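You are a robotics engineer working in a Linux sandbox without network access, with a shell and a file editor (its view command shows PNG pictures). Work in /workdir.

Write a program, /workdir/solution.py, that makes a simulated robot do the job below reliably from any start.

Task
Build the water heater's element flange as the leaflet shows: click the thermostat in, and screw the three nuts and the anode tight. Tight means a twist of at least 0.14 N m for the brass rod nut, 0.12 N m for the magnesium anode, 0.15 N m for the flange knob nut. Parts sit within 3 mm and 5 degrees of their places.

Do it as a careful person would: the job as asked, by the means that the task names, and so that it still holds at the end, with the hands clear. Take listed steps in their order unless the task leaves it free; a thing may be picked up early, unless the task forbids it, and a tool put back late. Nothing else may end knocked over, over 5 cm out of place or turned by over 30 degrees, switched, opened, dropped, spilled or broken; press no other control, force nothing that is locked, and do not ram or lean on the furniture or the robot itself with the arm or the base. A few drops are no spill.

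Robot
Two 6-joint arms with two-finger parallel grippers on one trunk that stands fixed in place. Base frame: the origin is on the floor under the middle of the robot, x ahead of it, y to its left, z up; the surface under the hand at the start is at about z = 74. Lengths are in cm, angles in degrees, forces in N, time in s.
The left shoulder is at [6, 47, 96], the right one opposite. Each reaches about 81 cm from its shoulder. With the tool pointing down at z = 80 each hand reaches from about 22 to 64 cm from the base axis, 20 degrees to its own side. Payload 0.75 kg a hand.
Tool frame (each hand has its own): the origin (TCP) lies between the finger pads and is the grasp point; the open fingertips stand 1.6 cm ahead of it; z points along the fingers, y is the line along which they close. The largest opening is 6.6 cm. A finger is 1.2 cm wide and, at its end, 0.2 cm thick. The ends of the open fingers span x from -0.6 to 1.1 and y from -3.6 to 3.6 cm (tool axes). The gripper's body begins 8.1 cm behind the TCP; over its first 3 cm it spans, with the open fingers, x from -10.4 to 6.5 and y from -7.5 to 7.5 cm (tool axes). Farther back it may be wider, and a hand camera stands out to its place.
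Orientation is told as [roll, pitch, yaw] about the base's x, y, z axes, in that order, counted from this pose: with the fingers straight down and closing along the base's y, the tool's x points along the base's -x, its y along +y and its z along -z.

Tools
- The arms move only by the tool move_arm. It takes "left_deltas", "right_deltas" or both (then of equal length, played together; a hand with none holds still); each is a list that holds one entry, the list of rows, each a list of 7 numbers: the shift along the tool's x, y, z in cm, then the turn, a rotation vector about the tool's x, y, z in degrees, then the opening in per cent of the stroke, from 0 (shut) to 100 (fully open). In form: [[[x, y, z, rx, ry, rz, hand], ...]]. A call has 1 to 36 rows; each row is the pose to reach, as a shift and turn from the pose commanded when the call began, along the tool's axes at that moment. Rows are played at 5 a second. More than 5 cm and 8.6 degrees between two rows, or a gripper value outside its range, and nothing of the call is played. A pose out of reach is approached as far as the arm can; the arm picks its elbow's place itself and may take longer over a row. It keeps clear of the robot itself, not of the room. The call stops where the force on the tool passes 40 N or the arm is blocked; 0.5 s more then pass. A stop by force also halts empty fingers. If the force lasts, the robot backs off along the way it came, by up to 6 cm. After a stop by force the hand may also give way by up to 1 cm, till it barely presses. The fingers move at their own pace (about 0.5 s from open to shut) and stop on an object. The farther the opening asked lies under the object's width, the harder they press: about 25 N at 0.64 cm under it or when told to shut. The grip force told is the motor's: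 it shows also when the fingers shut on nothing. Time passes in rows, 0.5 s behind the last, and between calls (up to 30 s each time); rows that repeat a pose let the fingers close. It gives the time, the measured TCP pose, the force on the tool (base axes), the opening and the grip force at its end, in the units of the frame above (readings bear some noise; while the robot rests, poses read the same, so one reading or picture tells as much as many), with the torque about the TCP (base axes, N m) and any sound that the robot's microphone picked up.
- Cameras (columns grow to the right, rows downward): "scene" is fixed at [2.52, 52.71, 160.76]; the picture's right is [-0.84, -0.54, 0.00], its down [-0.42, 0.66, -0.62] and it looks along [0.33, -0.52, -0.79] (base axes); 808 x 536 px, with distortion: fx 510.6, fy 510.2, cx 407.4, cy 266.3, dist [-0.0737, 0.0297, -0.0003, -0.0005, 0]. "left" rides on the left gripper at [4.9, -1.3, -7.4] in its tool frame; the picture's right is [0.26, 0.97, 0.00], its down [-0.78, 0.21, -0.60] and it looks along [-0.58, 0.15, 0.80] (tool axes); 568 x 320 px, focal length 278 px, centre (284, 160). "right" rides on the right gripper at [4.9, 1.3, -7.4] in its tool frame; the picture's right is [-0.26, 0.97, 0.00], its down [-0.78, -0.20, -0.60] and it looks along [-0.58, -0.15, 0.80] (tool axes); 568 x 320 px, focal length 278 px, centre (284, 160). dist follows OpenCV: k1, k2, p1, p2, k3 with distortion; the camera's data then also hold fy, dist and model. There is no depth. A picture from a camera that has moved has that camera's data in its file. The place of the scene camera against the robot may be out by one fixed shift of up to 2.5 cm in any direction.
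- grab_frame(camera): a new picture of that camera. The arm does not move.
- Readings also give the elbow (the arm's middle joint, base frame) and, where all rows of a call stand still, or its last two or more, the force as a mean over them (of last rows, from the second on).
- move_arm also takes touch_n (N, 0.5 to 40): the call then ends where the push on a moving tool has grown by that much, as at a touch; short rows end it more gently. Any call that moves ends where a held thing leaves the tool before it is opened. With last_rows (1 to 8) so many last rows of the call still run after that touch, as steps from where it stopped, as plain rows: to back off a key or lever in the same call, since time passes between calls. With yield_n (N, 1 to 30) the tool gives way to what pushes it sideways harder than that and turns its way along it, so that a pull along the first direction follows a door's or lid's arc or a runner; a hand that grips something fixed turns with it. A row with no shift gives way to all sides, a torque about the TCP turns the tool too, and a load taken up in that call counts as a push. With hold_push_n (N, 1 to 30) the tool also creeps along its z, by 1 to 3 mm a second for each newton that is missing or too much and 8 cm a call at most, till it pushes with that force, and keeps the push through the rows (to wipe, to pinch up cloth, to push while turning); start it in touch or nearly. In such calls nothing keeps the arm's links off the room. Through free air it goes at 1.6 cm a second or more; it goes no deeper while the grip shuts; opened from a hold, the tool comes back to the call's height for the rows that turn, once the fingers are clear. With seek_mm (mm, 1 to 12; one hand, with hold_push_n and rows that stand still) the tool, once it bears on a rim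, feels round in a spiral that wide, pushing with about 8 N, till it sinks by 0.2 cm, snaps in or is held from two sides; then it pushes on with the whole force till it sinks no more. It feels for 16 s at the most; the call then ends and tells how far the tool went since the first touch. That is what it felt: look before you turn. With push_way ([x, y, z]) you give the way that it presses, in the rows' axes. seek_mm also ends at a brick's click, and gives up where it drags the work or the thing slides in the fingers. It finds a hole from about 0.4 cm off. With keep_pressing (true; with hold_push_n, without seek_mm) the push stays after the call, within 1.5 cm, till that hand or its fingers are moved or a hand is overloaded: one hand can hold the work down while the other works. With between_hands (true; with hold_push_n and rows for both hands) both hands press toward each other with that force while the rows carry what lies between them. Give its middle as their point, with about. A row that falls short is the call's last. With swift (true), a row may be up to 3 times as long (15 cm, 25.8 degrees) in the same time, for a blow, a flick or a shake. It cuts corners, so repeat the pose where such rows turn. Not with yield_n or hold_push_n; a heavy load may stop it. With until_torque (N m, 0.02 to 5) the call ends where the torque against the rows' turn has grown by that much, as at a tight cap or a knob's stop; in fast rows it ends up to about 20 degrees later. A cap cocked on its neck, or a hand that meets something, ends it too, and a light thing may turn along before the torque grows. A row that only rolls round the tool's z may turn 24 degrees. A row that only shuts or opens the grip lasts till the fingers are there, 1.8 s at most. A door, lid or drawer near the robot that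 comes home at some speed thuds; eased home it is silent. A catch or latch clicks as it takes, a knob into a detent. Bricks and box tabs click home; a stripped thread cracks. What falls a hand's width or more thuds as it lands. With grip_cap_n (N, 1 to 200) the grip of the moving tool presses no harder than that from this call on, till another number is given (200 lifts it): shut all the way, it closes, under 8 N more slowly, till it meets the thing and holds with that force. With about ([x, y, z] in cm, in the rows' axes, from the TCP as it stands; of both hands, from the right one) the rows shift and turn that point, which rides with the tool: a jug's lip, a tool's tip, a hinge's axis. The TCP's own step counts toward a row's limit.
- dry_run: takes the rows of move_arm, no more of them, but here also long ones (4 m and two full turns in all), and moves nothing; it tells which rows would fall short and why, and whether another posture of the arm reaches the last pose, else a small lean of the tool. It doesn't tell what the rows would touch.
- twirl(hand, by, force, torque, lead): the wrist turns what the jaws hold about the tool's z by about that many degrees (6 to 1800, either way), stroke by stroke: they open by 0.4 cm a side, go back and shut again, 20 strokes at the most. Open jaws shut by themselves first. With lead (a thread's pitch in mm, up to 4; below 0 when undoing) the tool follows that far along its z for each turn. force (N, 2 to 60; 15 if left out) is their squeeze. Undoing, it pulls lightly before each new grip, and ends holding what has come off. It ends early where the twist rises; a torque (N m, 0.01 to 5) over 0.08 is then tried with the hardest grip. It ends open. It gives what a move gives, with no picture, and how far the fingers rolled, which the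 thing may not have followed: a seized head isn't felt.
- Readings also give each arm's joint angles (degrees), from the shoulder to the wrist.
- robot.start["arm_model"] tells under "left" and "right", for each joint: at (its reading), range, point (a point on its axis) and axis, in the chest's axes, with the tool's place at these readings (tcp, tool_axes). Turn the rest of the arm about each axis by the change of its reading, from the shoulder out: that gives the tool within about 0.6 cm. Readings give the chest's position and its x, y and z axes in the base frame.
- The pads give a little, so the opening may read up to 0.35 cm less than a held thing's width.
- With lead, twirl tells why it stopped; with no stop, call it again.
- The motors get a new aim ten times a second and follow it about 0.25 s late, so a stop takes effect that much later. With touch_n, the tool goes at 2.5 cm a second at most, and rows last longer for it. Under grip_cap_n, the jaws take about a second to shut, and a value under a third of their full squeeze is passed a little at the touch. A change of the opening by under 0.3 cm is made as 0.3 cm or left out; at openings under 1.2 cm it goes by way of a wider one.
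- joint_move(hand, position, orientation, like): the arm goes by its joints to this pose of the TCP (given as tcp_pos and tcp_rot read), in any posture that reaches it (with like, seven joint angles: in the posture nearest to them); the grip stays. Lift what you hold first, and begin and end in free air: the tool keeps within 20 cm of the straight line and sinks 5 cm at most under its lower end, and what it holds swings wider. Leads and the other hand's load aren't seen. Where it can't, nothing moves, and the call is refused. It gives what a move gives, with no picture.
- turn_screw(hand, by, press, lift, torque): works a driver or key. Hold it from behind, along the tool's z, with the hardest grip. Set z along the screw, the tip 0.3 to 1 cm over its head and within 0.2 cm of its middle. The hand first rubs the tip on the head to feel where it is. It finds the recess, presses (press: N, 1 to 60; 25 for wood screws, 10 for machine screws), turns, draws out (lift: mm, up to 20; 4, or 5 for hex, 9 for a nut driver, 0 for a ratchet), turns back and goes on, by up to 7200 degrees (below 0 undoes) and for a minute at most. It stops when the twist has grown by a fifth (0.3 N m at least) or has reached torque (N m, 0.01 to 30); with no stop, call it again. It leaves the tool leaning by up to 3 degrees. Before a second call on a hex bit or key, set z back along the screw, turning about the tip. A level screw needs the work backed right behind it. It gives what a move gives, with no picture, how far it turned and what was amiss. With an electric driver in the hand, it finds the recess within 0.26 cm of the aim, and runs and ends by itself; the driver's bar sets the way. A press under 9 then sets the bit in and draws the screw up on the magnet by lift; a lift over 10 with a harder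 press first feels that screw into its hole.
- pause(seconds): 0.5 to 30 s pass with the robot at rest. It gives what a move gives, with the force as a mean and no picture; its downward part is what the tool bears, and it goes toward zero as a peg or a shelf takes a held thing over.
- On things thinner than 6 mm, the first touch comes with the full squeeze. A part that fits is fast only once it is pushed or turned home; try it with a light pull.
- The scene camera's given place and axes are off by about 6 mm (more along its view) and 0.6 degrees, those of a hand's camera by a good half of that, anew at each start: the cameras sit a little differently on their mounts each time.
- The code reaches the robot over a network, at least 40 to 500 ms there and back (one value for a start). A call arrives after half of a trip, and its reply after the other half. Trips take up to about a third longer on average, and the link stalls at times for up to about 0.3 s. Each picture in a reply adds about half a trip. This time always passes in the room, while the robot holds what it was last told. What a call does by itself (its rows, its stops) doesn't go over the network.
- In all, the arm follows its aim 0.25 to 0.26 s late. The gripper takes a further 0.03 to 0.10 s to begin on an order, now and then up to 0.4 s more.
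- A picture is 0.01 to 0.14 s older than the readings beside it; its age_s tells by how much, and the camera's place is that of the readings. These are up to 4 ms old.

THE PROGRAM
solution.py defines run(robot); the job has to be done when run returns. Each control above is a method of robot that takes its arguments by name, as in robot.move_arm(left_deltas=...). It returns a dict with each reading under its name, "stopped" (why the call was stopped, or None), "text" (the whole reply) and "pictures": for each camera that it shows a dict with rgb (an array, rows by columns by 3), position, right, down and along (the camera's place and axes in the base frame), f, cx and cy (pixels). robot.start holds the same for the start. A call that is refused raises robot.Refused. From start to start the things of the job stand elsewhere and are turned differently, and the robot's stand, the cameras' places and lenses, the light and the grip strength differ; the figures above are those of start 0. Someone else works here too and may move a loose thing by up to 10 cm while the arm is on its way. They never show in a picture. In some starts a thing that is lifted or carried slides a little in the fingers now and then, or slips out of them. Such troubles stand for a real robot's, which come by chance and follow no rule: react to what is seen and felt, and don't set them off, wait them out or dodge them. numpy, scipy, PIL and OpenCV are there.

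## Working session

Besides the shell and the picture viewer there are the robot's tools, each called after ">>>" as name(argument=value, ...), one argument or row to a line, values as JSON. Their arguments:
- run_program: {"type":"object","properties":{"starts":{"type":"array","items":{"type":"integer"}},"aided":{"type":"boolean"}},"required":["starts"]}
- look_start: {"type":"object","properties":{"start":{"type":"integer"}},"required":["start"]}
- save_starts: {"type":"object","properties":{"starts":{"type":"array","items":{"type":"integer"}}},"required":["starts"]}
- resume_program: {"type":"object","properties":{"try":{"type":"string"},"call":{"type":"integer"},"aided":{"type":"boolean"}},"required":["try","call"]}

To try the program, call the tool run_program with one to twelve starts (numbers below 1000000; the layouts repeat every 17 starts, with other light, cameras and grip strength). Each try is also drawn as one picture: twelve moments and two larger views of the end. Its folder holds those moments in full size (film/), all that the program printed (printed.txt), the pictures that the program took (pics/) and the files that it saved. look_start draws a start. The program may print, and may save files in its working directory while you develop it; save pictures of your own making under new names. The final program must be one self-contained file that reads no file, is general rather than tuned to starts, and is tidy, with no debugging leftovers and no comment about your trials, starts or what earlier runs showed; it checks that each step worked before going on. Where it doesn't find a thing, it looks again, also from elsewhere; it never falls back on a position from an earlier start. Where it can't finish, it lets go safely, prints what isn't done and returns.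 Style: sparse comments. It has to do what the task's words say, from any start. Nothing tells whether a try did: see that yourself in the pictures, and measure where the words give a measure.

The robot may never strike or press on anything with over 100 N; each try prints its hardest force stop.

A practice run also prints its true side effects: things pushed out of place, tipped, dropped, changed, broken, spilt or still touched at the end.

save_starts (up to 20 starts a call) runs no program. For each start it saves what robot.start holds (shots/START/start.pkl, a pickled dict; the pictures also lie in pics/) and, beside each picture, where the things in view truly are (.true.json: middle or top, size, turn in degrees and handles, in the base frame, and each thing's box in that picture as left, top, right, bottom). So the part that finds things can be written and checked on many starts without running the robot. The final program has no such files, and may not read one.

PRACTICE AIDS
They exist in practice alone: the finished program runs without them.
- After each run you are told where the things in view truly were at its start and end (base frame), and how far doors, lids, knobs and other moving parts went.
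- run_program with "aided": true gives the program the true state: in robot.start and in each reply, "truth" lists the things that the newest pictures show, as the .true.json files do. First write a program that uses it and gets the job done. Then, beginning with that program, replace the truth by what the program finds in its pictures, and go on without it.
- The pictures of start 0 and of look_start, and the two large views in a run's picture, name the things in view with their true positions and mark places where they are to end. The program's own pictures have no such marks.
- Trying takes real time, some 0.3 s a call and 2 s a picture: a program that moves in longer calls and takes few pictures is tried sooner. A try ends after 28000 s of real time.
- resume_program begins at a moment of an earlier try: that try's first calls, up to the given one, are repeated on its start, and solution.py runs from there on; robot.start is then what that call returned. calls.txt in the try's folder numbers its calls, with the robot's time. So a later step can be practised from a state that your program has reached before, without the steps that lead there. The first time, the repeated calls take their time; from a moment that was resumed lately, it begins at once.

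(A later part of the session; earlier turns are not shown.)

```bash
cd /workdir && wc -l src/* && cat src/60_steps.py
```

```text
    93 src/00_head.py
   232 src/10_arm.py
   272 src/20_fit.py
    73 src/25_hand.py
   123 src/30_parts.py
   245 src/40_cell.py
   298 src/45_find.py
   156 src/50_grasp.py
   606 src/60_steps.py
  2098 total


# ---------------------------------------------------------------- handling parts

def at_height(pose, z):
    return pose.shifted((z - pose.p[2]) * UP)


def track(cell, part, views):
    """Follows the held part, which may have slid in the fingers; gives the share of its edges found."""
    start, tool, ends = part.pose, part.parent.tool, []
    sway, near = {"flange": 3, "gasket": 3, "anode": 1}.get(part.kind, 0.3), [start]
    if part.kind == "flange":
        near += [start @ Pose().turned(yaw * UP, np.r_[ROD, 0]) for yaw in (-12, -6, 6, 12)]
    if part.kind == "anode":
        near += [start @ Pose(z * UP) for z in (-0.4, -0.2, 0.2, 0.4)]
    slid = [start.turned(tool.R[:, 1] * angle, tool(PAD)).shifted(tool.R @ [x, 0, z])
            for angle in (0, 10, -10) for x, z in ((0, 0), (0.6, 0), (-0.6, 0), (0, 0.6), (0, -0.6))]
    for poses, tilt, handicap in ((near, sway, 0), (slid, 5, 0.08)):
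        if not ends or max(end[0] for end in ends) < 0.6:
            for pose in poses:
                part.put(pose, part.parent)
                ends.append((cell.fit(part, views, [0.2, 0.2, 0.25, tilt, tilt, 2.5])[1] - handicap, part.pose))
    share, pose = max(ends, key=lambda end: end[0])
    part.put(pose, part.parent)
    if part.kind == "block" and read_grooves(cell, part, views):
        plain, part.solids = part.solids, GROOVED
        cell.fit(part, views, [0.2, 0.2, 0.2, 2, 2, 2], (6, 4, 3, 2, 2))
        part.solids = plain
    return share


def recheck(cell, plan):
    share = track(cell, plan.part, [cell.look(arm) for arm in cell.arms])
    note("check", share, plan.part, plan.goal.step_to(plan.part.pose))
    if share < 0.3 or not plan.grip.holds(plan.arm):
        raise Trouble(f"the {plan.part.kind} does not sit right in the fingers")


def sight(cell, part, arm):
    """A last look at a loose part before the hand goes to it."""
    noted = part.pose
    share = locate(cell, part, [cell.look(arm)], [noted], 0.8)
    note("pre", share, part)
    if share < 0.35:
        part.put(noted)
        raise Trouble(f"the {part.kind} is not where it was")


def pick(cell, plan):
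    """Takes a part from where it lies, or out of the other hand."""
    arm, part, grip, giver = plan.arm, plan.part, plan.grip, plan.part.parent
    note("plan", part.kind, round(plan.score, 2), plan.arm.side, plan.grip.heading, plan.grip.tilt, plan.goal.yaw + plan.grip.heading, plan.goal.p)
    if arm.held:
        raise Trouble(f"the {arm.side} hand is not free")
    cell.mishaps.append(part.middle)
    cell.travel(arm, arm.solve(backed(part.pose @ grip.pose)), grip=grip.opening)
    if giver:
        recheck(cell, giver.plan)
    else:
        sight(cell, part, arm)
        if np.linalg.norm(part.pose.p - plan.start.pose.p) < 1.5:
            plan.start.pose = part.pose
    pose = part.pose @ grip.pose
    arm.glide(pose.shifted(0.9 * UP), pace=1.2)
    arm.come_down(pose)
    arm.squeeze(0)
    note("shut", arm.opening, pose.step_to(arm.tool))
    if not grip.holds(arm):
        arm.squeeze(grip.opening)
        raise Trouble(f"the grip missed the {part.kind}")
    for holder in cell.with_riders(part)[1:]:
        seat(holder, holder.pose)
    part.put(part.pose.shifted(pose.R[:, 1] * (pose.R[:, 1] @ (arm.tool.p - pose.p))), arm)
    arm.held, arm.plan, arm.load = part, plan, FLANGE_WEIGHT * (part.kind == "flange")
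    if giver:
        giver.held = None
        withdraw(giver, giver.plan.grip.opening)
    else:
        arm.glide(arm.tool.shifted(plan.start.lift), pace=0.8, free=False)
    if arm.load:
        axis, pivot = arm.tool.R[:, 1], arm.tool(PAD)
        hang = part.pose(FLANGE_BALANCE) - pivot
        part.put(part.pose.turned(axis * np.degrees(np.arctan2(np.cross(UP, hang) @ axis, -hang[2])), pivot), arm)
    track(cell, part, [cell.look(arm)])
    note("held", part)
    cell.mishaps.pop()


def let_go(cell, arm, pose):
    """Notes that the held part has come to rest at a pose, in its holder if that is there."""
    part, arm.held, arm.load = arm.held, None, 0.0
    part.put(pose)
    part.distance = np.inf
    for holder in cell.parts:
        if holder.kind == HOLDERS.get(part.kind) and np.linalg.norm(holder.pose.p - pose.p) < 1.5:
            holder.put(holder.pose, part)
            holder.seated = False


def withdraw(arm, opening):
    arm.relax()
    arm.squeeze(opening)
    arm.glide(backed(arm.tool), pace=0.8, free=False)


def release(cell, plan, pose):
    let_go(cell, plan.arm, pose)
    persist(cell, lambda: withdraw(plan.arm, plan.grip.opening), 2)


def set_down(cell, plan, goal):
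    arm, part = plan.arm, plan.part
    if part.kind == "anode":
        plan.goal = goal
        thread_on(cell, plan, CUP_TOP - 1, 0.3, below=-3, distance=32, sway=0.4)
        lower(plan, 0)
    else:
        cell.travel(arm, arm.solve(goal.shifted(plan.start.rise * UP) @ plan.grip.pose))
        track(cell, part, [cell.look(arm)])
        note("carried", part)
        arm.glide(goal.shifted(0.9 * UP) @ part.local.inv, pace=1.2)
        arm.come_down(goal.shifted(-0.15 * UP) @ part.local.inv)
    release(cell, plan, goal)


def reach_behind_anode(cell, kind, goal, entry):
    """Has the left hand hold the anode while a part that it is in the way of is moved into the open."""
    left, right = cell.arms
    meeting = Pose(cell.origin.inv([32, 0, BOARD_HEIGHT + 8]), rot_z(50))

    def pass_on(cell, plan):
        if plan.arm is right:
            cell.travel(right, right.solve(plan.goal @ plan.grip.pose))
            aside = copy.copy(plan)
            aside.arm, aside.grip = left, Grip(plan.grip.heading - 90, 65, 9.5 * UP, plan.grip.width, 0)
            pick(cell, aside)
        cell.travel(left, REST)

    def move_part():
        if not right.held:
            part = inspect(cell, kind, goal)
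            move = stopover(cell, Access(cell, part, part.pose), Access(cell, part, goal, entry + 3.2 - goal.p[2]), 0.1)
            if not move:
                raise Trouble(f"no grip for the {kind}")
            pick(cell, move)
        set_down(cell, right.plan, right.plan.goal)

    def put_back(cell, plan):
        if plan.arm is left:
            cell.travel(left, left.solve(taking.goal @ plan.grip.pose))
            pick(cell, taking)
        set_down(cell, right.plan, right.plan.start.pose)

    install(cell, "anode", meeting, meeting.p[2], pass_on)
    taking = right.plan
    try:
        persist(cell, move_part, 4)
    finally:
        install(cell, "anode", meeting, CUP_TOP, put_back)


def fetch(cell, kind, goal, entry):
    """Takes a part in a grip that serves at its goal, setting it down on the way if none does."""
    for stopovers in range(4):
        part = inspect(cell, kind, goal)
        note("seen", part.trust, part, part.pose.p)
        start, end = Access(cell, part, part.pose), Access(cell, part, goal, entry + 3.2 - goal.p[2])
        plan = Plan(start, end, 0.1)
        if plan.score < 0.4 and stopovers < 2 and kind != "anode":
            move = stopover(cell, start, end, plan.score + 0.15 * bool(plan.arm))
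            if move:
                pick(cell, move)
                set_down(cell, move, move.goal)
                continue
            if not plan.arm and any(np.linalg.norm(anode.pose.p - part.middle) < 10 for anode in cell.loose("anode")):
                reach_behind_anode(cell, kind, goal, entry)
                continue
        if not plan.arm:
            cell.mishaps.append(part.middle)
            break
        plan.entry = entry
        pick(cell, plan)
        return plan
    raise Trouble(f"no grip for the {kind}")


def watch(cell, arm, path, part, pose, below, distance):
    """Takes an arm to the start of a path, and the other hand's camera to see the part from the side."""
    watcher = cell.other(arm)
    cell.make_way(arm, path)
    cell.travel(arm, path[0])
    heading = bearing(arm.tool.R[:, 2]) + watcher.sign * 90
    cell.travel(watcher, cell.find_view(watcher, part, pose, pose.p - below * UP, heading, 25, distance, path), grip=FULL_OPENING)


def bring_over(cell, plan, above, below, distance):
    path = [plan.arm.solve(pose @ plan.grip.pose) for pose in (above.shifted(2.5 * UP), plan.goal, plan.goal.toward(above, 0.5))]
    watch(cell, plan.arm, path, plan.part, above, below, distance)


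def line_up(cell, plan, above, tolerance=0.1, sway=1.0):
    """Brings the held part to a pose, as both cameras see it."""
    arm, part = plan.arm, plan.part
    mouth = np.r_[ROD, 0] * bool(arm.load)
    recheck(cell, plan)
    for attempt in range(4):
        # The flange swings about the line between the pads, which no turn of the hand can mend.
        swing = arm.tool.R[:, 1] * (above.step_to(part.pose)[3:] @ arm.tool.R[:, 1]) * bool(arm.load)
        arm.settle(above.turned(swing, above(mouth)) @ part.local.inv, 0.7 * tolerance, part.local(mouth), sway)
        recheck(cell, plan)
        miss, skew = (part.pose(mouth) - above(mouth))[:2], above.step_to(part.pose)[3:] - swing
        if np.linalg.norm(miss) < tolerance * (1 + attempt / 2) and np.abs(skew).max() < 1.5:
            break


def let_down(plan, z, aside=(0, 0, 0)):
    """Sinks the held part to a height by a pure shift; gives how far above it the part stays."""
    way = (z - plan.part.pose.p[2]) * UP + aside
    plan.arm.slide(*np.linspace(0 * way, way, int(abs(way[2]) / 0.35) + 2)[1:])
    return plan.part.pose.p[2] - z


def thread_on(cell, plan, entry, depth, below=-0.8, distance=15, sway=1.0):
    """Lowers the part onto the rod, stud or hole that it meets at the height entry."""
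    arm, part, above = plan.arm, plan.part, at_height(plan.goal, entry + 0.7)
    bring_over(cell, plan, above, below, distance)
    for aside in ((0, 0), (0, 0), (0.13, 0), (-0.07, 0.12), (-0.07, -0.12), (0, 0)):
        line_up(cell, plan, above.shifted([*aside, 0]), sway=sway)
        let_down(plan, entry - 0.7)
        note("plain", plan.goal.step_to(part.pose), state(arm))
        if part.kind != "block":
            arm.bear_down(3)
        recheck(cell, plan)
        if part.pose.p[2] < entry - depth and np.linalg.norm((part.pose.p - plan.goal.p)[:2]) < 0.5:
            return
        arm.glide(above.shifted(UP) @ part.local.inv, pace=0.6, free=False)
    raise Trouble(f"the {part.kind} does not go on")


def lower(plan, z, yaw=0.0, mend=0.0):
    """Runs the held part along its guide to a height, less a share of what the arm is off by; gives how far above it stays."""
    arm, part = plan.arm, plan.part
    goal, miss = plan.goal.turned(yaw * UP, plan.goal([*ROD, 0])), arm.tool_at(arm.aim).step_to(arm.tool)
    heights = np.linspace(part.pose.p[2], z, int(abs(part.pose.p[2] - z) / 0.7) + 2)[1:]
    arm.play([arm.solve((at_height(goal, h) @ part.local.inv).nudged(-mend * miss)) for h in heights], pace=1, free=False)
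    note("lower", z, yaw, plan.goal.step_to(part.pose), (part.pose(np.r_[ROD, 11]) - np.r_[ROD, 0])[:2], state(arm))
    return part.pose.p[2] - z


def seat(part, pose):
    part.put(pose)
    part.seated = True


def confirm(cell, plan, goal):
    """Checks that the part has come to rest at its goal; one that has caught on the way is taken again."""
    part, watcher = plan.part, cell.other(plan.arm)
    for aside in (None, 30, -30):
        if aside:
            cell.travel(watcher, cell.find_view(watcher, part, goal, goal.p, watcher.sign * 50 + aside, 10, 28))
        views, ends = [cell.look(arm) for arm in cell.arms], []
        for rise in (0, 0.5, 1, 1.6):
            part.put(goal.shifted(rise * UP))
            hits, share = cell.fit(part, views, [0.15, 0.15, 0.3, 1 + 3 * rise, 1 + 3 * rise, 2])
            ends.append((share * hits / (hits + 4) - 0.08 * bool(rise), part.pose))
        share, pose = max(ends, key=lambda end: end[0])
        part.put(pose)
        note("placed", share, part, goal.step_to(part.pose))
        if share > 0.42 and np.linalg.norm(pose.p - goal.p) < 0.4 and pose.lean < 3.5:
            return
    if share > 0.4:
        pick(cell, plan)
    raise Trouble(f"the {part.kind} is not in its place")


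def click_thermostat(cell, plan):
    arm = plan.arm
    thread_on(cell, plan, SOCKET_TOP, 0.15)
    for force in (10, 15, 20, 25, 30):
        with contextlib.suppress(Trouble):
            arm.bear_down(force)
        note("click", force, plan.goal.step_to(plan.part.pose), state(arm))
        if cell.clicked:
            release(cell, plan, plan.goal)
            return seat(plan.part, plan.goal)
    raise Trouble("the thermostat did not click")


def stack_block(cell, plan):
    thread_on(cell, plan, ROD_TOP, 0.3)
    if lower(plan, plan.goal.p[2] - 0.3) > 0.5:
        plan.arm.bear_down(4)
    release(cell, plan, plan.goal)
    confirm(cell, plan, plan.goal)
    seat(plan.part, plan.goal)


def fit_flange(cell, plan):
    arm, part, axis = plan.arm, plan.part, np.r_[ROD, 0]
    bring_over(cell, plan, at_height(plan.goal, 18.8), 2, 28)
    line_up(cell, plan, at_height(plan.goal, 18.8), 0.15)
    plumb = (plan.goal(axis) - part.pose(axis + 13.6 * UP)) * [1, 1, 0]
    let_down(plan, 16.0)
    let_down(plan, 14.4, plumb)
    # It has to pass the top block, the thermostat's stem and the studs in turn.
    for z in (14.2, 11.7, 9.0, 6.2, 4.1):
        recheck(cell, plan)
        high = let_down(plan, z) if z < STUD_TOP else lower(plan, z, mend=0.8 * (z < 11))
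        note("high", high, plan.goal.step_to(part.pose), (part.pose(np.r_[ROD, 11]) - np.r_[ROD, 0])[:2], state(arm))
        for yaw in (2.5, -2.5, 0, 5, -5, 0):
            if high < 0.75:
                break
            if not yaw:
                lower(plan, part.pose.p[2] + 1.5)
                recheck(cell, plan)
            high = lower(plan, z, yaw)
        if high >= 0.75:
            raise Trouble("the flange does not go down")
    # It slides the last millimetres by itself; pressed home, it would lever the thermostat out by its stem.
    arm.squeeze(plan.grip.opening)
    release(cell, plan, plan.goal)
    confirm(cell, plan, plan.goal)
    seat(part, Pose([*part.pose.p[:2], SHOULDER_TOP], rot_z(part.pose.yaw)))
    part.datum = True


def fit_gasket(cell, plan):
    arm, part = plan.arm, plan.part
    wide, goal = plan.goal.shifted([-0.34, -0.2, 0]), at_height(plan.goal, GASKET_SEAT)
    bring_over(cell, plan, at_height(wide, 20), 5, 28)
    line_up(cell, plan, at_height(wide, 20), 0.25)
    arm.glide(at_height(wide, 7) @ part.local.inv, pace=1.2, free=False)
    line_up(cell, plan, at_height(goal, 5.4), 0.1, 0.2)
    let_down(plan, 4.2)
    recheck(cell, plan)
    release(cell, plan, goal)
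    confirm(cell, plan, goal)
    seat(part, goal)


# ---------------------------------------------------------------- turning parts on their threads

# For each kind: the heights where it meets its thread, is caught by it and is home, the pitch, and the force
# to rub it round with. The anode stands too tall for that.
THREADS = {"nut": (ROD_TOP, 17.17, 16.6, 0.1, 3.2), "knob": (5.3, 4.57, 3.81, 0.125, 3.0), "anode": (5.95, 5.53, 5.03, 0.125, 0)}
TIGHT, STOP_TORQUE = {"nut": 0.14, "knob": 0.15, "anode": 0.12}, 0.2  # N m


class Strokes:
    """The arm and grips with the longest free swing round a part on its thread."""

    def __init__(self, cell, part):
        self.cell, self.part, self.axis, self.bias, best = cell, part, part.pose.p[:2], np.zeros(3), 0
        self.caught, self.home, self.pitch, self.force = THREADS[part.kind][1:]
        most = 8 if self.force else 11
        for arm, family in itertools.product(cell.arms, grips(part.kind)):
            run = []
            for grip in family if family[0].tilt < 60 else []:
                poses = [Pose([*self.axis, z]) @ grip.pose for z in (self.home, self.caught)]
                room = roominess(cell, arm, part, poses, grip.opening)
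                run = (run + [room])[-most:] if room > 0.35 else []
                if len(run) > 2 and sum(run) - 8 * grip.cost > best:
                    best, self.arm, self.grip, self.swing = sum(run) - 8 * grip.cost, arm, grip, 10 * (len(run) - 1)
        if not best:
            raise Trouble(f"no room to turn the {part.kind}")
        self.at = self.swing / 2

    def pose(self, turned):
        return Pose(self.part.pose.p, rot_z(-turned)) @ self.grip.pose

    def path(self, start, end, step=7.5):
        angles = np.linspace(start, end, int(np.ceil(abs(end - start) / step)) + 1)
        return [self.arm.solve(self.pose(a).shifted(self.bias)) for a in angles]

    def swing_to(self, turned):
        self.arm.play(self.path(self.at, turned), pace=3.6, grip=self.grip.opening)
        self.at = turned

    def begin(self):
        arm, part, pose = self.arm, self.part, self.pose(self.at)
        watch(self.cell, arm, [arm.solve(backed(pose))] + self.path(0, self.swing, 20), part, part.pose, part.pose.p[2] / 3, 24)
        arm.squeeze(self.grip.opening)
        self.measure()
        pose = self.pose(self.at)
        arm.glide(pose.shifted(0.6 * UP), pace=1.2)
        arm.glide(pose, pace=0.4)

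    def measure(self):
        """Looks where the part stands now; the carrier may have crept, a little or far."""
        cell, part, noted = self.cell, self.part, self.part.pose.p[:2]
        for creep in (0.1, 0.5, 1.0):
            cell.loosen(creep)
            views, ends = [cell.look(cell.other(self.arm)), cell.look(self.arm)], []
            for axis, z in itertools.product((self.axis, noted), np.linspace(self.home, self.caught, 4)):
                part.put(Pose([*axis, z]))
                ends.append((cell.fit(part, views, [0.15, 0.15, 0.3, 0.3, 0.3, 0.1])[1], *part.pose.p))
            part.trust, *seen = max(ends)
            part.put(Pose(seen)); cell.fit(part, views, [0.01]*6, (2,))  # DEBUG
            note("turns", part.trust, part, part.pose.p, *[v.score[:2] for v in views], self.bias, cell.errors[36:])
            if part.trust > 0.3 and np.linalg.norm(seen[:2] - self.axis) < 0.8 and seen[2] < self.caught + 0.4:
                return part.put(Pose(seen))
            part.put(Pose([*self.axis, self.caught]))
        part.trust = 0.0
        raise Trouble(f"the {part.kind} does not show on its thread")

    def turns_left(self):
        """Sets the hand right on the part, and tells from its height how many turns it has to go."""
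        if self.at != self.swing / 2:
            self.swing_to(self.swing / 2)
        self.bias += 0.7 * (self.pose(self.at).p - self.arm.tool.p)
        self.measure()
        return (self.part.pose.p[2] - self.home) / self.pitch

    def rub(self, turns):
        """Spins the loose part by drawing each finger along it in turn."""
        arm = self.arm
        self.part.put(at_height(self.part.pose, max(self.home, self.part.pose.p[2] - turns * self.pitch / 2)))
        pose = self.pose(self.at).shifted(self.bias)
        ahead = unit(pose.R[:, 2] * [1, 1, 0])
        left = np.cross(UP, ahead)
        loop = [(-1, -1), (0, -1), (1, -1), (1, 0), (1, 1), (0, 1), (-1, 1), (-1, 0)]
        path = [arm.strained(arm.solve(pose.shifted((1.2 * a + 0.35) * ahead + 0.25 * b * left)), self.force * b * left)
                for a, b in loop]
        arm.play(path * round(3.5 * turns) + [arm.solve(pose)], pace=1.5, grip=self.grip.width + 0.5, free=False)
        self.cell.loosen(0.2)

    def torque(self):
        """The twist about the part's axis as the motors tell it, the joints' friction included."""
        arm = self.arm
        force, moment = (vec(*arm.reply[arm.side + name]) for name in ("_ft_force", "_moment"))
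        return (moment + np.cross(force, arm.tool.R @ PAD / 100))[2]

    def friction(self):
        """What a stroke reads with open fingers."""
        self.swing_to(0)
        self.swing_to(self.swing)
        note("idle", self.torque(), state(self.arm))
        return self.torque()

    def twist(self, angle, **limit):
        """One stroke with the hardest grip; gives the twist at its end, or None if the limit stopped it."""
        arm = self.arm
        self.swing_to(0)
        arm.squeeze(0)
        if not self.grip.holds(arm):
            raise Trouble(f"the grip missed the {self.part.kind}")
        try:
            arm.play(self.path(0, angle, 5), pace=4, free=False, **limit)
        except Trouble:
            if "torque grew" not in str(arm.reply["stopped"]):
                raise
        stopped, torque, self.at = arm.reply["stopped"], self.torque(), wrap(self.grip.heading - bearing(arm.tool.R[:, 2]))
        note("twist", torque, self.at, self.pose(self.at).step_to(arm.tool)[:3], state(arm), bool(stopped))
        if stopped:
            arm.relax()
        arm.squeeze(self.grip.opening)
        return None if stopped else torque


def screw_home(cell, part):
    strokes = Strokes(cell, part)
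    note("strokes", strokes.arm.side, strokes.grip.heading, strokes.swing, strokes.grip.tilt)
    strokes.begin()
    turns, idle = strokes.turns_left(), 0
    while strokes.force and turns > 0.6 and idle < 2:
        strokes.rub(min(turns + 0.3, 3))
        before, turns = turns, strokes.turns_left()
        idle += before - turns < 0.4
    # On a tight part the stroke stops at its limit, or the fingers slip at a twist well above that of a free stroke.
    free, signs = [strokes.friction()], 0
    for count in range(1, int((max(turns, 0) + 3) * 360 / strokes.swing)):
        torque = strokes.twist(strokes.swing, until_torque=STOP_TORQUE)
        if torque is None:
            signs += 2
        elif torque > np.median(free) + TIGHT[part.kind] and turns < 2:
            signs += 1
        else:
            free.append(torque)
        if signs >= 3:
            break
        if count % 3 == 0:
            turns = strokes.turns_left()
    # A stop jerks the hand back, so the last stroke has no limit.
    strokes.twist(min(strokes.swing, 45))
    if strokes.turns_left() > 2 or not signs:
        raise Trouble(f"the {part.kind} does not get tight")
    strokes.arm.glide(backed(strokes.arm.tool), pace=0.8)


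def start_thread(cell, plan):
    entry, caught = THREADS[plan.part.kind][:2]
    options = {"below": -4, "distance": 22, "sway": 0.4} if plan.part.kind == "anode" else {}
    thread_on(cell, plan, entry, entry - caught - 0.26, **options)
    release(cell, plan, plan.goal)
    seat(plan.part, Pose(plan.goal.p))


# ---------------------------------------------------------------- the job

def recover(cell, keep):
    """Gets both hands clear after a mishap; a part still held is kept, or put back where it came from."""
    for arm in cell.arms:
        plan, part = arm.plan, arm.held
        if part:
            arm.relax()
            if not plan.grip.holds(arm):
                let_go(cell, arm, resting(part, part.middle, rot_z(part.pose.yaw)))
        if arm.held:
            clear = plan.entry + 1.5 if np.linalg.norm((part.pose.p - plan.goal.p)[:2]) < 3 else plan.start.rise
            arm.glide(arm.tool.shifted(max(0.1, clear - part.pose.p[2]) * UP), pace=0.8, free=False)
            if not keep and part.kind not in HOLDERS:
                set_down(cell, plan, plan.start.pose)
        elif cell.gaps(arm, [arm.q]).min() < 1.5:
            withdraw(arm, max(arm.grip, arm.opening + 1))


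def persist(cell, action, attempts=6):
    for attempt in range(1, attempts + 1):
        try:
            return action()
        except FAULTS as trouble:
            print(f"Attempt {attempt}: {trouble}")
            note("TROUBLE", str(trouble)); snapshot(cell)
            cell.loosen(0.6)
            for _ in range(3):
                try:
                    recover(cell, keep=attempt % 2)
                    break
                except FAULTS as trouble:
                    print(f"While backing off: {trouble}")
    raise Trouble("too many mishaps")


def install(cell, kind, goal, entry, mount):
    """Fetches a part and mounts it at its goal, where it meets the work at the height entry."""
    def attempt():
        plan = next((arm.plan for arm in cell.arms if arm.held and arm.held.kind == kind), None)
        if plan and not plan.entry:
            set_down(cell, plan, plan.goal)
        if not (plan and plan.entry):
            plan = fetch(cell, kind, goal, entry)
        plan.entry = entry
        mount(cell, plan)
        return plan.part

    return persist(cell, attempt)


def on_work(cell, kind, place, z):
    """The pose at a height over a place on a seated part."""
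    return at_height(next(part for part in cell.parts if part.kind == kind and part.seated).pose @ Pose([*place, 0]), z)


def screw_on(cell, kind, place):
    entry, caught = THREADS[kind][:2]
    for _ in range(2):
        goal = Pose(on_work(cell, "flange" if kind == "anode" else "carrier", place, caught).p, rot_z(90))
        part, errors = install(cell, kind, goal, entry, start_thread), cell.errors.copy()
        try:
            return persist(cell, lambda: screw_home(cell, part), 3)
        except Trouble:
            if part.trust:
                raise
            cell.parts.remove(part)
        finally:
            cell.follow_carrier(errors)
    raise Trouble(f"the {kind} does not stay on its thread")


def leaflet(cell):
    """The steps of the job, each with what it is to bring about."""
    blocks = [Pose([*ROD, PEDESTAL_TOP + level * BLOCK_HEIGHT]) for level in range(5)]
    return [("finding the carrier", lambda: persist(cell, lambda: survey(cell), 2)),
            ("thermostat", lambda: install(cell, "thermostat", Pose([*SOCKET, 1.0]), SOCKET_TOP, click_thermostat)),
            *[(f"block {n}", functools.partial(install, cell, "block", goal, ROD_TOP, stack_block))
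              for n, goal in enumerate(blocks, 1)],
            ("rod nut", lambda: screw_on(cell, "nut", ROD)),
            ("flange", lambda: install(cell, "flange", on_work(cell, "carrier", (0, 0), SHOULDER_TOP), 18.1, fit_flange)),
            ("gasket", lambda: install(cell, "gasket", on_work(cell, "flange", (0, 0), 4.45), 19.1, fit_gasket)),
            *[(f"knob nut {n}", functools.partial(screw_on, cell, "knob", stud)) for n, stud in enumerate(STUDS, 1)],
            ("anode", lambda: screw_on(cell, "anode", BOSS))]


def stand_clear(cell, arm):
    if arm.held:
        set_down(cell, arm.plan, arm.plan.start.pose)
    cell.travel(arm, REST)


def run(robot):
    cell = Cell(robot)
    steps = leaflet(cell)
    try:
        while steps:
            steps[0][1]()
            steps.pop(0)
    except Trouble as trouble:
        print(f"Giving up: {trouble}")
    for arm in cell.arms:
        with contextlib.suppress(Trouble):
            persist(cell, lambda: stand_clear(cell, arm), 3)
    missing = [name for name, _ in steps]
    if not cell.clicked and "thermostat" not in missing:
        missing.append("thermostat (it has popped out of its catch)")
    print("Not done: " + ", ".join(missing) if missing else "The element flange is built.")
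```

```bash
cd /workdir && cat src/00_head.py src/10_arm.py
```

```text
"""Assembles the water heater's element flange in the order of its leaflet.

Lengths are in cm and angles in degrees. The arms are soft and their readings are
off by millimetres and degrees, so every part is steered by fitting its model to
the edges seen in the hand cameras.
"""
import contextlib
import copy
import functools
import itertools

import cv2
import numpy as np
from scipy.spatial import ConvexHull
from scipy.spatial.distance import cdist
from scipy.spatial.transform import Rotation

UP = np.array([0.0, 0.0, 1.0])
SIDES = ("left", "right")


def vec(*values):
    return np.array(values, float)


def unit(v):
    return v / np.maximum(np.linalg.norm(v, axis=-1, keepdims=True), 1e-9)


def turn(rotvec):
    return Rotation.from_rotvec(rotvec, degrees=True).as_matrix()


def rotvec(R):
    return Rotation.from_matrix(R).as_rotvec(degrees=True)


def rot_z(angle):
    c, s = np.cos(np.radians(angle)), np.sin(np.radians(angle))
    return np.array([[c, -s, 0], [s, c, 0], [0, 0, 1.0]])


def rot_y(angle):
    c, s = np.cos(np.radians(angle)), np.sin(np.radians(angle))
    return np.array([[c, 0, s], [0, 1.0, 0], [-s, 0, c]])


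def wrap(angle, period=360.0):
    return (angle + period / 2) % period - period / 2


def bearing(v):
    return np.degrees(np.arctan2(v[1], v[0]))


class Pose:
    def __init__(self, p=(0, 0, 0), R=None):
        self.p = np.array(p, float)
        self.R = np.eye(3) if R is None else np.array(R, float)

    def __matmul__(self, other):
        return Pose(self.p + self.R @ other.p, self.R @ other.R)

    def __call__(self, points):
        return np.asarray(points, float) @ self.R.T + self.p

    @property
    def inv(self):
        return Pose(-self.R.T @ self.p, self.R.T)

    @property
    def yaw(self):
        return bearing([self.R[0, 0] + self.R[1, 1], self.R[1, 0] - self.R[0, 1]])

    @property
    def lean(self):
        return np.degrees(np.arccos(np.clip(self.R[2, 2], -1, 1)))

    def shifted(self, d):
        return Pose(self.p + d, self.R)

    def turned(self, w, about=None):
        about, R = self.p if about is None else about, turn(w)
        return Pose(about + R @ (self.p - about), R @ self.R)

    def nudged(self, step):
        return Pose(self.p + step[:3], turn(step[3:]) @ self.R)

    def step_to(self, other):
        return np.r_[other.p - self.p, rotvec(other.R @ self.R.T)]

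    def toward(self, other, share):
        return self.nudged(self.step_to(other) * share)


# ---------------------------------------------------------------- the arms

DOWN = np.diag([-1.0, 1.0, -1.0])
UPPER_ARM, FOREARM, WRIST_TO_TCP = vec(5.955, 0, 30.0), 30.0, 19.97
JOINT_LOW, JOINT_HIGH = vec(-168, -98, 28, -163, 9, -168), vec(168, 69.5, 163, 163, 121, 168)
STIFFNESS, FRICTION = vec(2, 4, 4, 1, 1.8, 0.4), vec(0.15, 0.2, 0.18, 0.27, 0.2, 0.2)  # N m per degree, degrees
FULL_OPENING, SHOULDER_TORQUE = 6.6, 11.4


def tool_turn(heading, tilt):
    """Fingers tipped by tilt from straight down toward the heading, closing level."""
    return rot_z(heading) @ rot_y(-tilt) @ DOWN


class Trouble(Exception):
    """A step went wrong in a way that another attempt may mend."""


FAULTS = (Trouble, ValueError, cv2.error)  # the last two come of a picture with nothing to fit in it


class Arm:
    """One arm in the frame of the work, with its errors, sag and friction learnt as it goes."""

    def __init__(self, robot, side, sounds):
        self.robot, self.sounds, self.side, self.sign = robot, sounds, side, -1 if side == "left" else 1
        self.shoulder = vec(*robot.start["chest position"]) + [6, -47 * self.sign, 0]
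        self.base = Pose()
        # Joint offsets, then shift and turn of the stand, then of the camera on its mount.
        self.errors = np.zeros(18)
        self.spread = np.r_[1.5, 1, 1, 3.5, 1.5, 2.5, 0.3, 0.3, 0.15, 0.2, 0.2, 0.3, 0.08, 0.08, 0.1, [0.15] * 3]
        # For each joint: sag beyond the model's, and the factor on the model's friction.
        self.drag_terms, self.drag_doubt = np.tile([0.0, 1.0], (6, 1)), np.tile(np.diag([0.06, 0.08]), (6, 1, 1))
        self.held, self.plan, self.load, self.grip = None, None, 0.0, FULL_OPENING
        self.adrift, self.sightings = True, 0.3
        self.read(robot.start)
        self.mount = self.told_mount = self.reading.inv @ camera_pose(robot.start["pictures"][side])
        self.aim, self.way, self.command = self.q, np.zeros(6), self.reading

    def read(self, reply):
        angles = Rotation.from_euler("xyz", reply[self.side + "_tcp_rot"], degrees=True)
        self.reading = Pose(reply[self.side + "_tcp_pos"], angles.as_matrix() @ DOWN)
        self.q = self.angles(self.reading.shifted(-self.shoulder))
        self.opening, self.reply, self.fresh = reply[self.side + "_opening"], reply, True
        self.sounds.append(str(reply.get("heard")))

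    def read_camera(self, picture):
        """Takes the joint angles from the camera's told place, which is steadier than the readings."""
        told = camera_pose(picture)
        if self.fresh:
            self.sightings, self.fresh = self.sightings + 1, False
            self.told_mount = self.told_mount.toward(self.reading.inv @ told, 1 / self.sightings)
        self.q = self.angles((told @ self.told_mount.inv).shifted(-self.shoulder))

    def links(self, q):
        """Joint axes, elbow, wrist and tool pose, counted from the shoulder."""
        waist = rot_z(self.sign * q[0])
        elbow, forearm = waist @ rot_y(q[1]) @ UPPER_ARM, waist @ rot_y(q[1] + q[2])
        wrist, hand = elbow + FOREARM * forearm[:, 2], forearm @ rot_z(self.sign * q[3]) @ rot_y(q[4])
        axes = [self.sign * UP, waist[:, 1], waist[:, 1], self.sign * forearm[:, 2], hand[:, 1], self.sign * hand[:, 2]]
        return axes, elbow, wrist, Pose(wrist + WRIST_TO_TCP * hand[:, 2], hand @ rot_z(self.sign * q[5]))

    def angles(self, pose):
        wrist, upper = pose.p - WRIST_TO_TCP * pose.R[:, 2], np.linalg.norm(UPPER_ARM)
        bend = np.arccos(np.clip((wrist @ wrist - upper ** 2 - FOREARM ** 2) / (2 * upper * FOREARM), -1, 1))
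        fall = np.arctan2(np.hypot(*wrist[:2]), wrist[2]) - np.arctan2(FOREARM * np.sin(bend), upper + FOREARM * np.cos(bend))
        crank, waist = np.arctan2(UPPER_ARM[0], UPPER_ARM[2]), bearing(wrist)
        M = (rot_z(waist) @ rot_y(np.degrees(fall + bend))).T @ pose.R
        return vec(self.sign * waist, np.degrees(fall - crank), np.degrees(bend + crank), self.sign * bearing(M[:, 2]),
                   np.degrees(np.arccos(np.clip(M[2, 2], -1, 1))), self.sign * bearing([-M[2, 0], M[2, 1]]))

    def calibrate(self, errors):
        self.errors = errors
        self.stand = self.base.inv @ Pose(self.shoulder + errors[6:9], turn(errors[9:12]))
        self.eye = self.mount @ Pose(errors[12:15], turn(errors[15:]))

    def tool_at(self, q):
        return self.stand @ self.links(q + self.errors[:6])[3]

    @property
    def tool(self):
        return self.tool_at(self.q)

    pose, chain = tool, []  # so that a held part can ride on the arm like on a node

    def solve(self, pose):
        return self.angles(self.stand.inv @ pose) - self.errors[:6]

    def slack(self, q):
        """Degrees by which the joints keep off their limits and off full stretch."""
        return np.minimum(np.asarray(q) - JOINT_LOW, JOINT_HIGH - np.asarray(q)).min()

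    def line(self, start, end, about=None):
        """Joint path along a straight line, or on an arc that keeps the point about on one."""
        step = start.step_to(end)
        n = int(max(1, np.linalg.norm(step[:3]) / 1.5, np.linalg.norm(step[3:]) / 4))
        pivot = Pose() if about is None else Pose(start.inv(about))
        return [self.solve((start @ pivot).toward(end @ pivot, k / n) @ pivot.inv) for k in range(1, n + 1)]

    def levers(self, q):
        """The torque in N m on each joint for a newton along each axis at the tool."""
        axes, elbow, wrist, tool = self.links(q)
        return np.cross(axes, tool.p - [0 * elbow, 0 * elbow, elbow, wrist, wrist, wrist]) / 100

    def strained(self, q, force):
        """Where to aim so that the tool, kept at q, pushes with a force."""
        return q + self.levers(q) @ force / STIFFNESS

    def weight(self, q):
        """The torque in N m on each joint from the arm's own weight, and from each newton of load."""
        lever, out = -self.levers(q)[:, 2], np.linalg.norm(self.links(q)[2][:2]) / 100
        upper = lever[1] - lever[2]
        return vec(0, 7.6 * upper + 7.5 * out + 3.7 * lever[1], 7.5 * (out - upper) + 3.7 * lever[2], 0, 0, 0), lever

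    def drag(self, q):
        """Sag and friction of the joints, which grow with the weight of the arm and its load."""
        weight, lever = self.weight(q)
        sag = 0.14 * weight + self.load * lever / STIFFNESS + self.drag_terms[:, 0]
        return sag, (FRICTION + 0.3 * np.abs(weight + self.load * lever) / STIFFNESS) * self.drag_terms[:, 1]

    def order(self, q, lead=0.0):
        """The pose to command so that the joints come to q."""
        sag, friction = self.drag(q)
        return self.links(q - sag + lead * friction)[3].shifted(self.shoulder)

    def lose_track(self):
        self.aim, self.way, self.adrift, self.command = self.q, np.zeros(6), True, self.order(self.q)

    def anchor(self):
        """Gives the arm a known command; a stop leaves it with an unknown one."""
        self.lose_track()
        pose = self.command
        angles = Rotation.from_matrix(pose.R @ DOWN).as_euler("xyz", degrees=True)
        try:
            self.read(self.robot.joint_move(hand=self.side, position=pose.p.tolist(), orientation=angles.tolist()))
        except self.robot.Refused:
            pass
        self.adrift = False

    def play(self, path, pace=2.5, grip=None, rest=1, free=True, lead=1, **options):
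        """Runs through joint positions at pace cm a row, leading each joint by its sag and friction."""
        if self.adrift and free:
            self.anchor()
        stations, since = [], self.aim
        for q in path:
            step = self.links(since)[3].step_to(self.links(q)[3])
            length = max(np.linalg.norm(step[:3]), np.linalg.norm(step[3:]) / 2.2, np.abs(q - since).max() / 3)
            n = int(np.ceil(max(length / pace, 1e-3)))
            stations += [since + (q - since) * k / n for k in range(1, n + 1)]
            since = q
        self.grip = self.grip if grip is None else float(np.clip(grip, 0, FULL_OPENING))
        commands, run = [], np.zeros(6)
        for q in stations:
            move = q - self.aim
            run = np.where(move * run < 0, 0, run) + move
            self.aim, self.way = q, np.clip(self.way + move / 0.04, -1, 1)
            commands.append(self.order(q, lead * self.way))
        self.send(commands + commands[-1:] * rest, options)
        if free and not self.load:
            self.learn_drag(np.abs(run) > 1.0)

    def send(self, commands, options):
        poses = []
        for before, pose in zip([self.command] + commands, commands):
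            step = before.step_to(pose)
            n = int(max(np.linalg.norm(step[:3]) / 4.8, np.linalg.norm(step[3:]) / 8.4)) + 1
            poses += [before.toward(pose, k / n) for k in range(1, n + 1)]
        for first in range(0, len(poses), 36):
            steps = [self.command.inv @ pose for pose in poses[first:first + 36]]
            rows = [np.r_[s.p, rotvec(s.R), 100 * self.grip / FULL_OPENING].round(4).tolist() for s in steps]
            try:
                reply = self.robot.move_arm(**{self.side + "_deltas": [rows]}, **options)
            except self.robot.Refused as refusal:
                reply = {**self.reply, "stopped": str(refusal), "heard": None}
            self.read(reply)
            self.command = poses[first + len(rows) - 1]
            if reply["stopped"] or "out of reach" in reply["text"]:
                self.lose_track()
                raise Trouble(f"the {self.side} arm stopped: {reply['stopped'] or 'out of reach'}")

    def learn_drag(self, moved):
        """A Kalman step on each moved joint's sag and friction."""
        miss, friction = self.q - self.aim, self.drag(self.aim)[1] / self.drag_terms[:, 1]
        for j in np.flatnonzero(moved & (np.abs(miss) < 2)):
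            P, h = self.drag_doubt[j] + np.diag([0.002, 0.001]), vec(1, -self.way[j] * friction[j])
            gain = P @ h / (h @ P @ h + 0.03 + 0.1 * miss[j] ** 2)
            self.drag_terms[j] = np.clip(self.drag_terms[j] + gain * miss[j], [-1, 0.3], [1, 2])
            self.drag_doubt[j] = P - np.outer(gain, h @ P)

    def glide(self, pose, **options):
        self.play(self.line(self.tool_at(self.aim), pose), **options)

    def slide(self, *offsets, rest=1, **options):
        """Shifts the command through offsets; the robot plays pure shifts more exactly than turns."""
        self.aim = self.solve(self.tool_at(self.aim).shifted(offsets[-1]))
        self.send([self.command.shifted(self.stand.R.T @ d) for d in offsets + offsets[-1:] * rest], options)

    def come_down(self, pose):
        """The last short way down, less what the arm is off by so far."""
        miss = self.tool_at(self.aim).step_to(self.tool)
        self.glide(pose.nudged(-0.7 * miss), pace=0.35)
        high = self.tool.p[2] - pose.p[2]
        if high > 0.2:
            self.slide(-min(high, 0.5) * UP)

    def bear_down(self, force):
        self.play([self.strained(self.q, -force * UP)], rest=2, free=False)

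    def relax(self):
        """Takes back what the command lies beyond the tool, so that the fingers bear on nothing."""
        self.play([self.q], free=False, lead=0)

    def settle(self, pose, tolerance, point, sway=1.0):
        """Comes down on a pose again and again, always by the same way, so that friction repeats itself."""
        goal, q = pose(point), self.solve(pose)
        lifted = q - np.r_[[0.4, 1.0, 1.4] + 2.6 * self.drag(q)[1][:3], 0, 0, 0]
        top = self.stand.R @ (self.links(lifted)[2] - self.links(q)[2]) * [sway, sway, 1]
        if np.abs(self.tool.step_to(pose)[3:]).max() > 0.6 or np.linalg.norm(self.tool(point) - goal) > 0.6:
            self.play([self.solve(pose.shifted(0.5 * top)), self.solve(pose.shifted(0.05 * top))], pace=1.2)
        for share in (0.6, 1, 0.8):
            miss = self.tool(point) - goal
            if share != 0.6 and np.linalg.norm(miss * [1, 1, 0.3]) < tolerance:
                break
            self.slide(*(np.outer([1, 1, 0.6, 0.3, 0.1, 0], top) - share * miss))
            self.aim = q

    def squeeze(self, opening):
        """Opens or shuts the fingers while the arm stays as it is."""
        self.grip = float(np.clip(opening, 0, FULL_OPENING))
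        self.slide(np.zeros(3))
```

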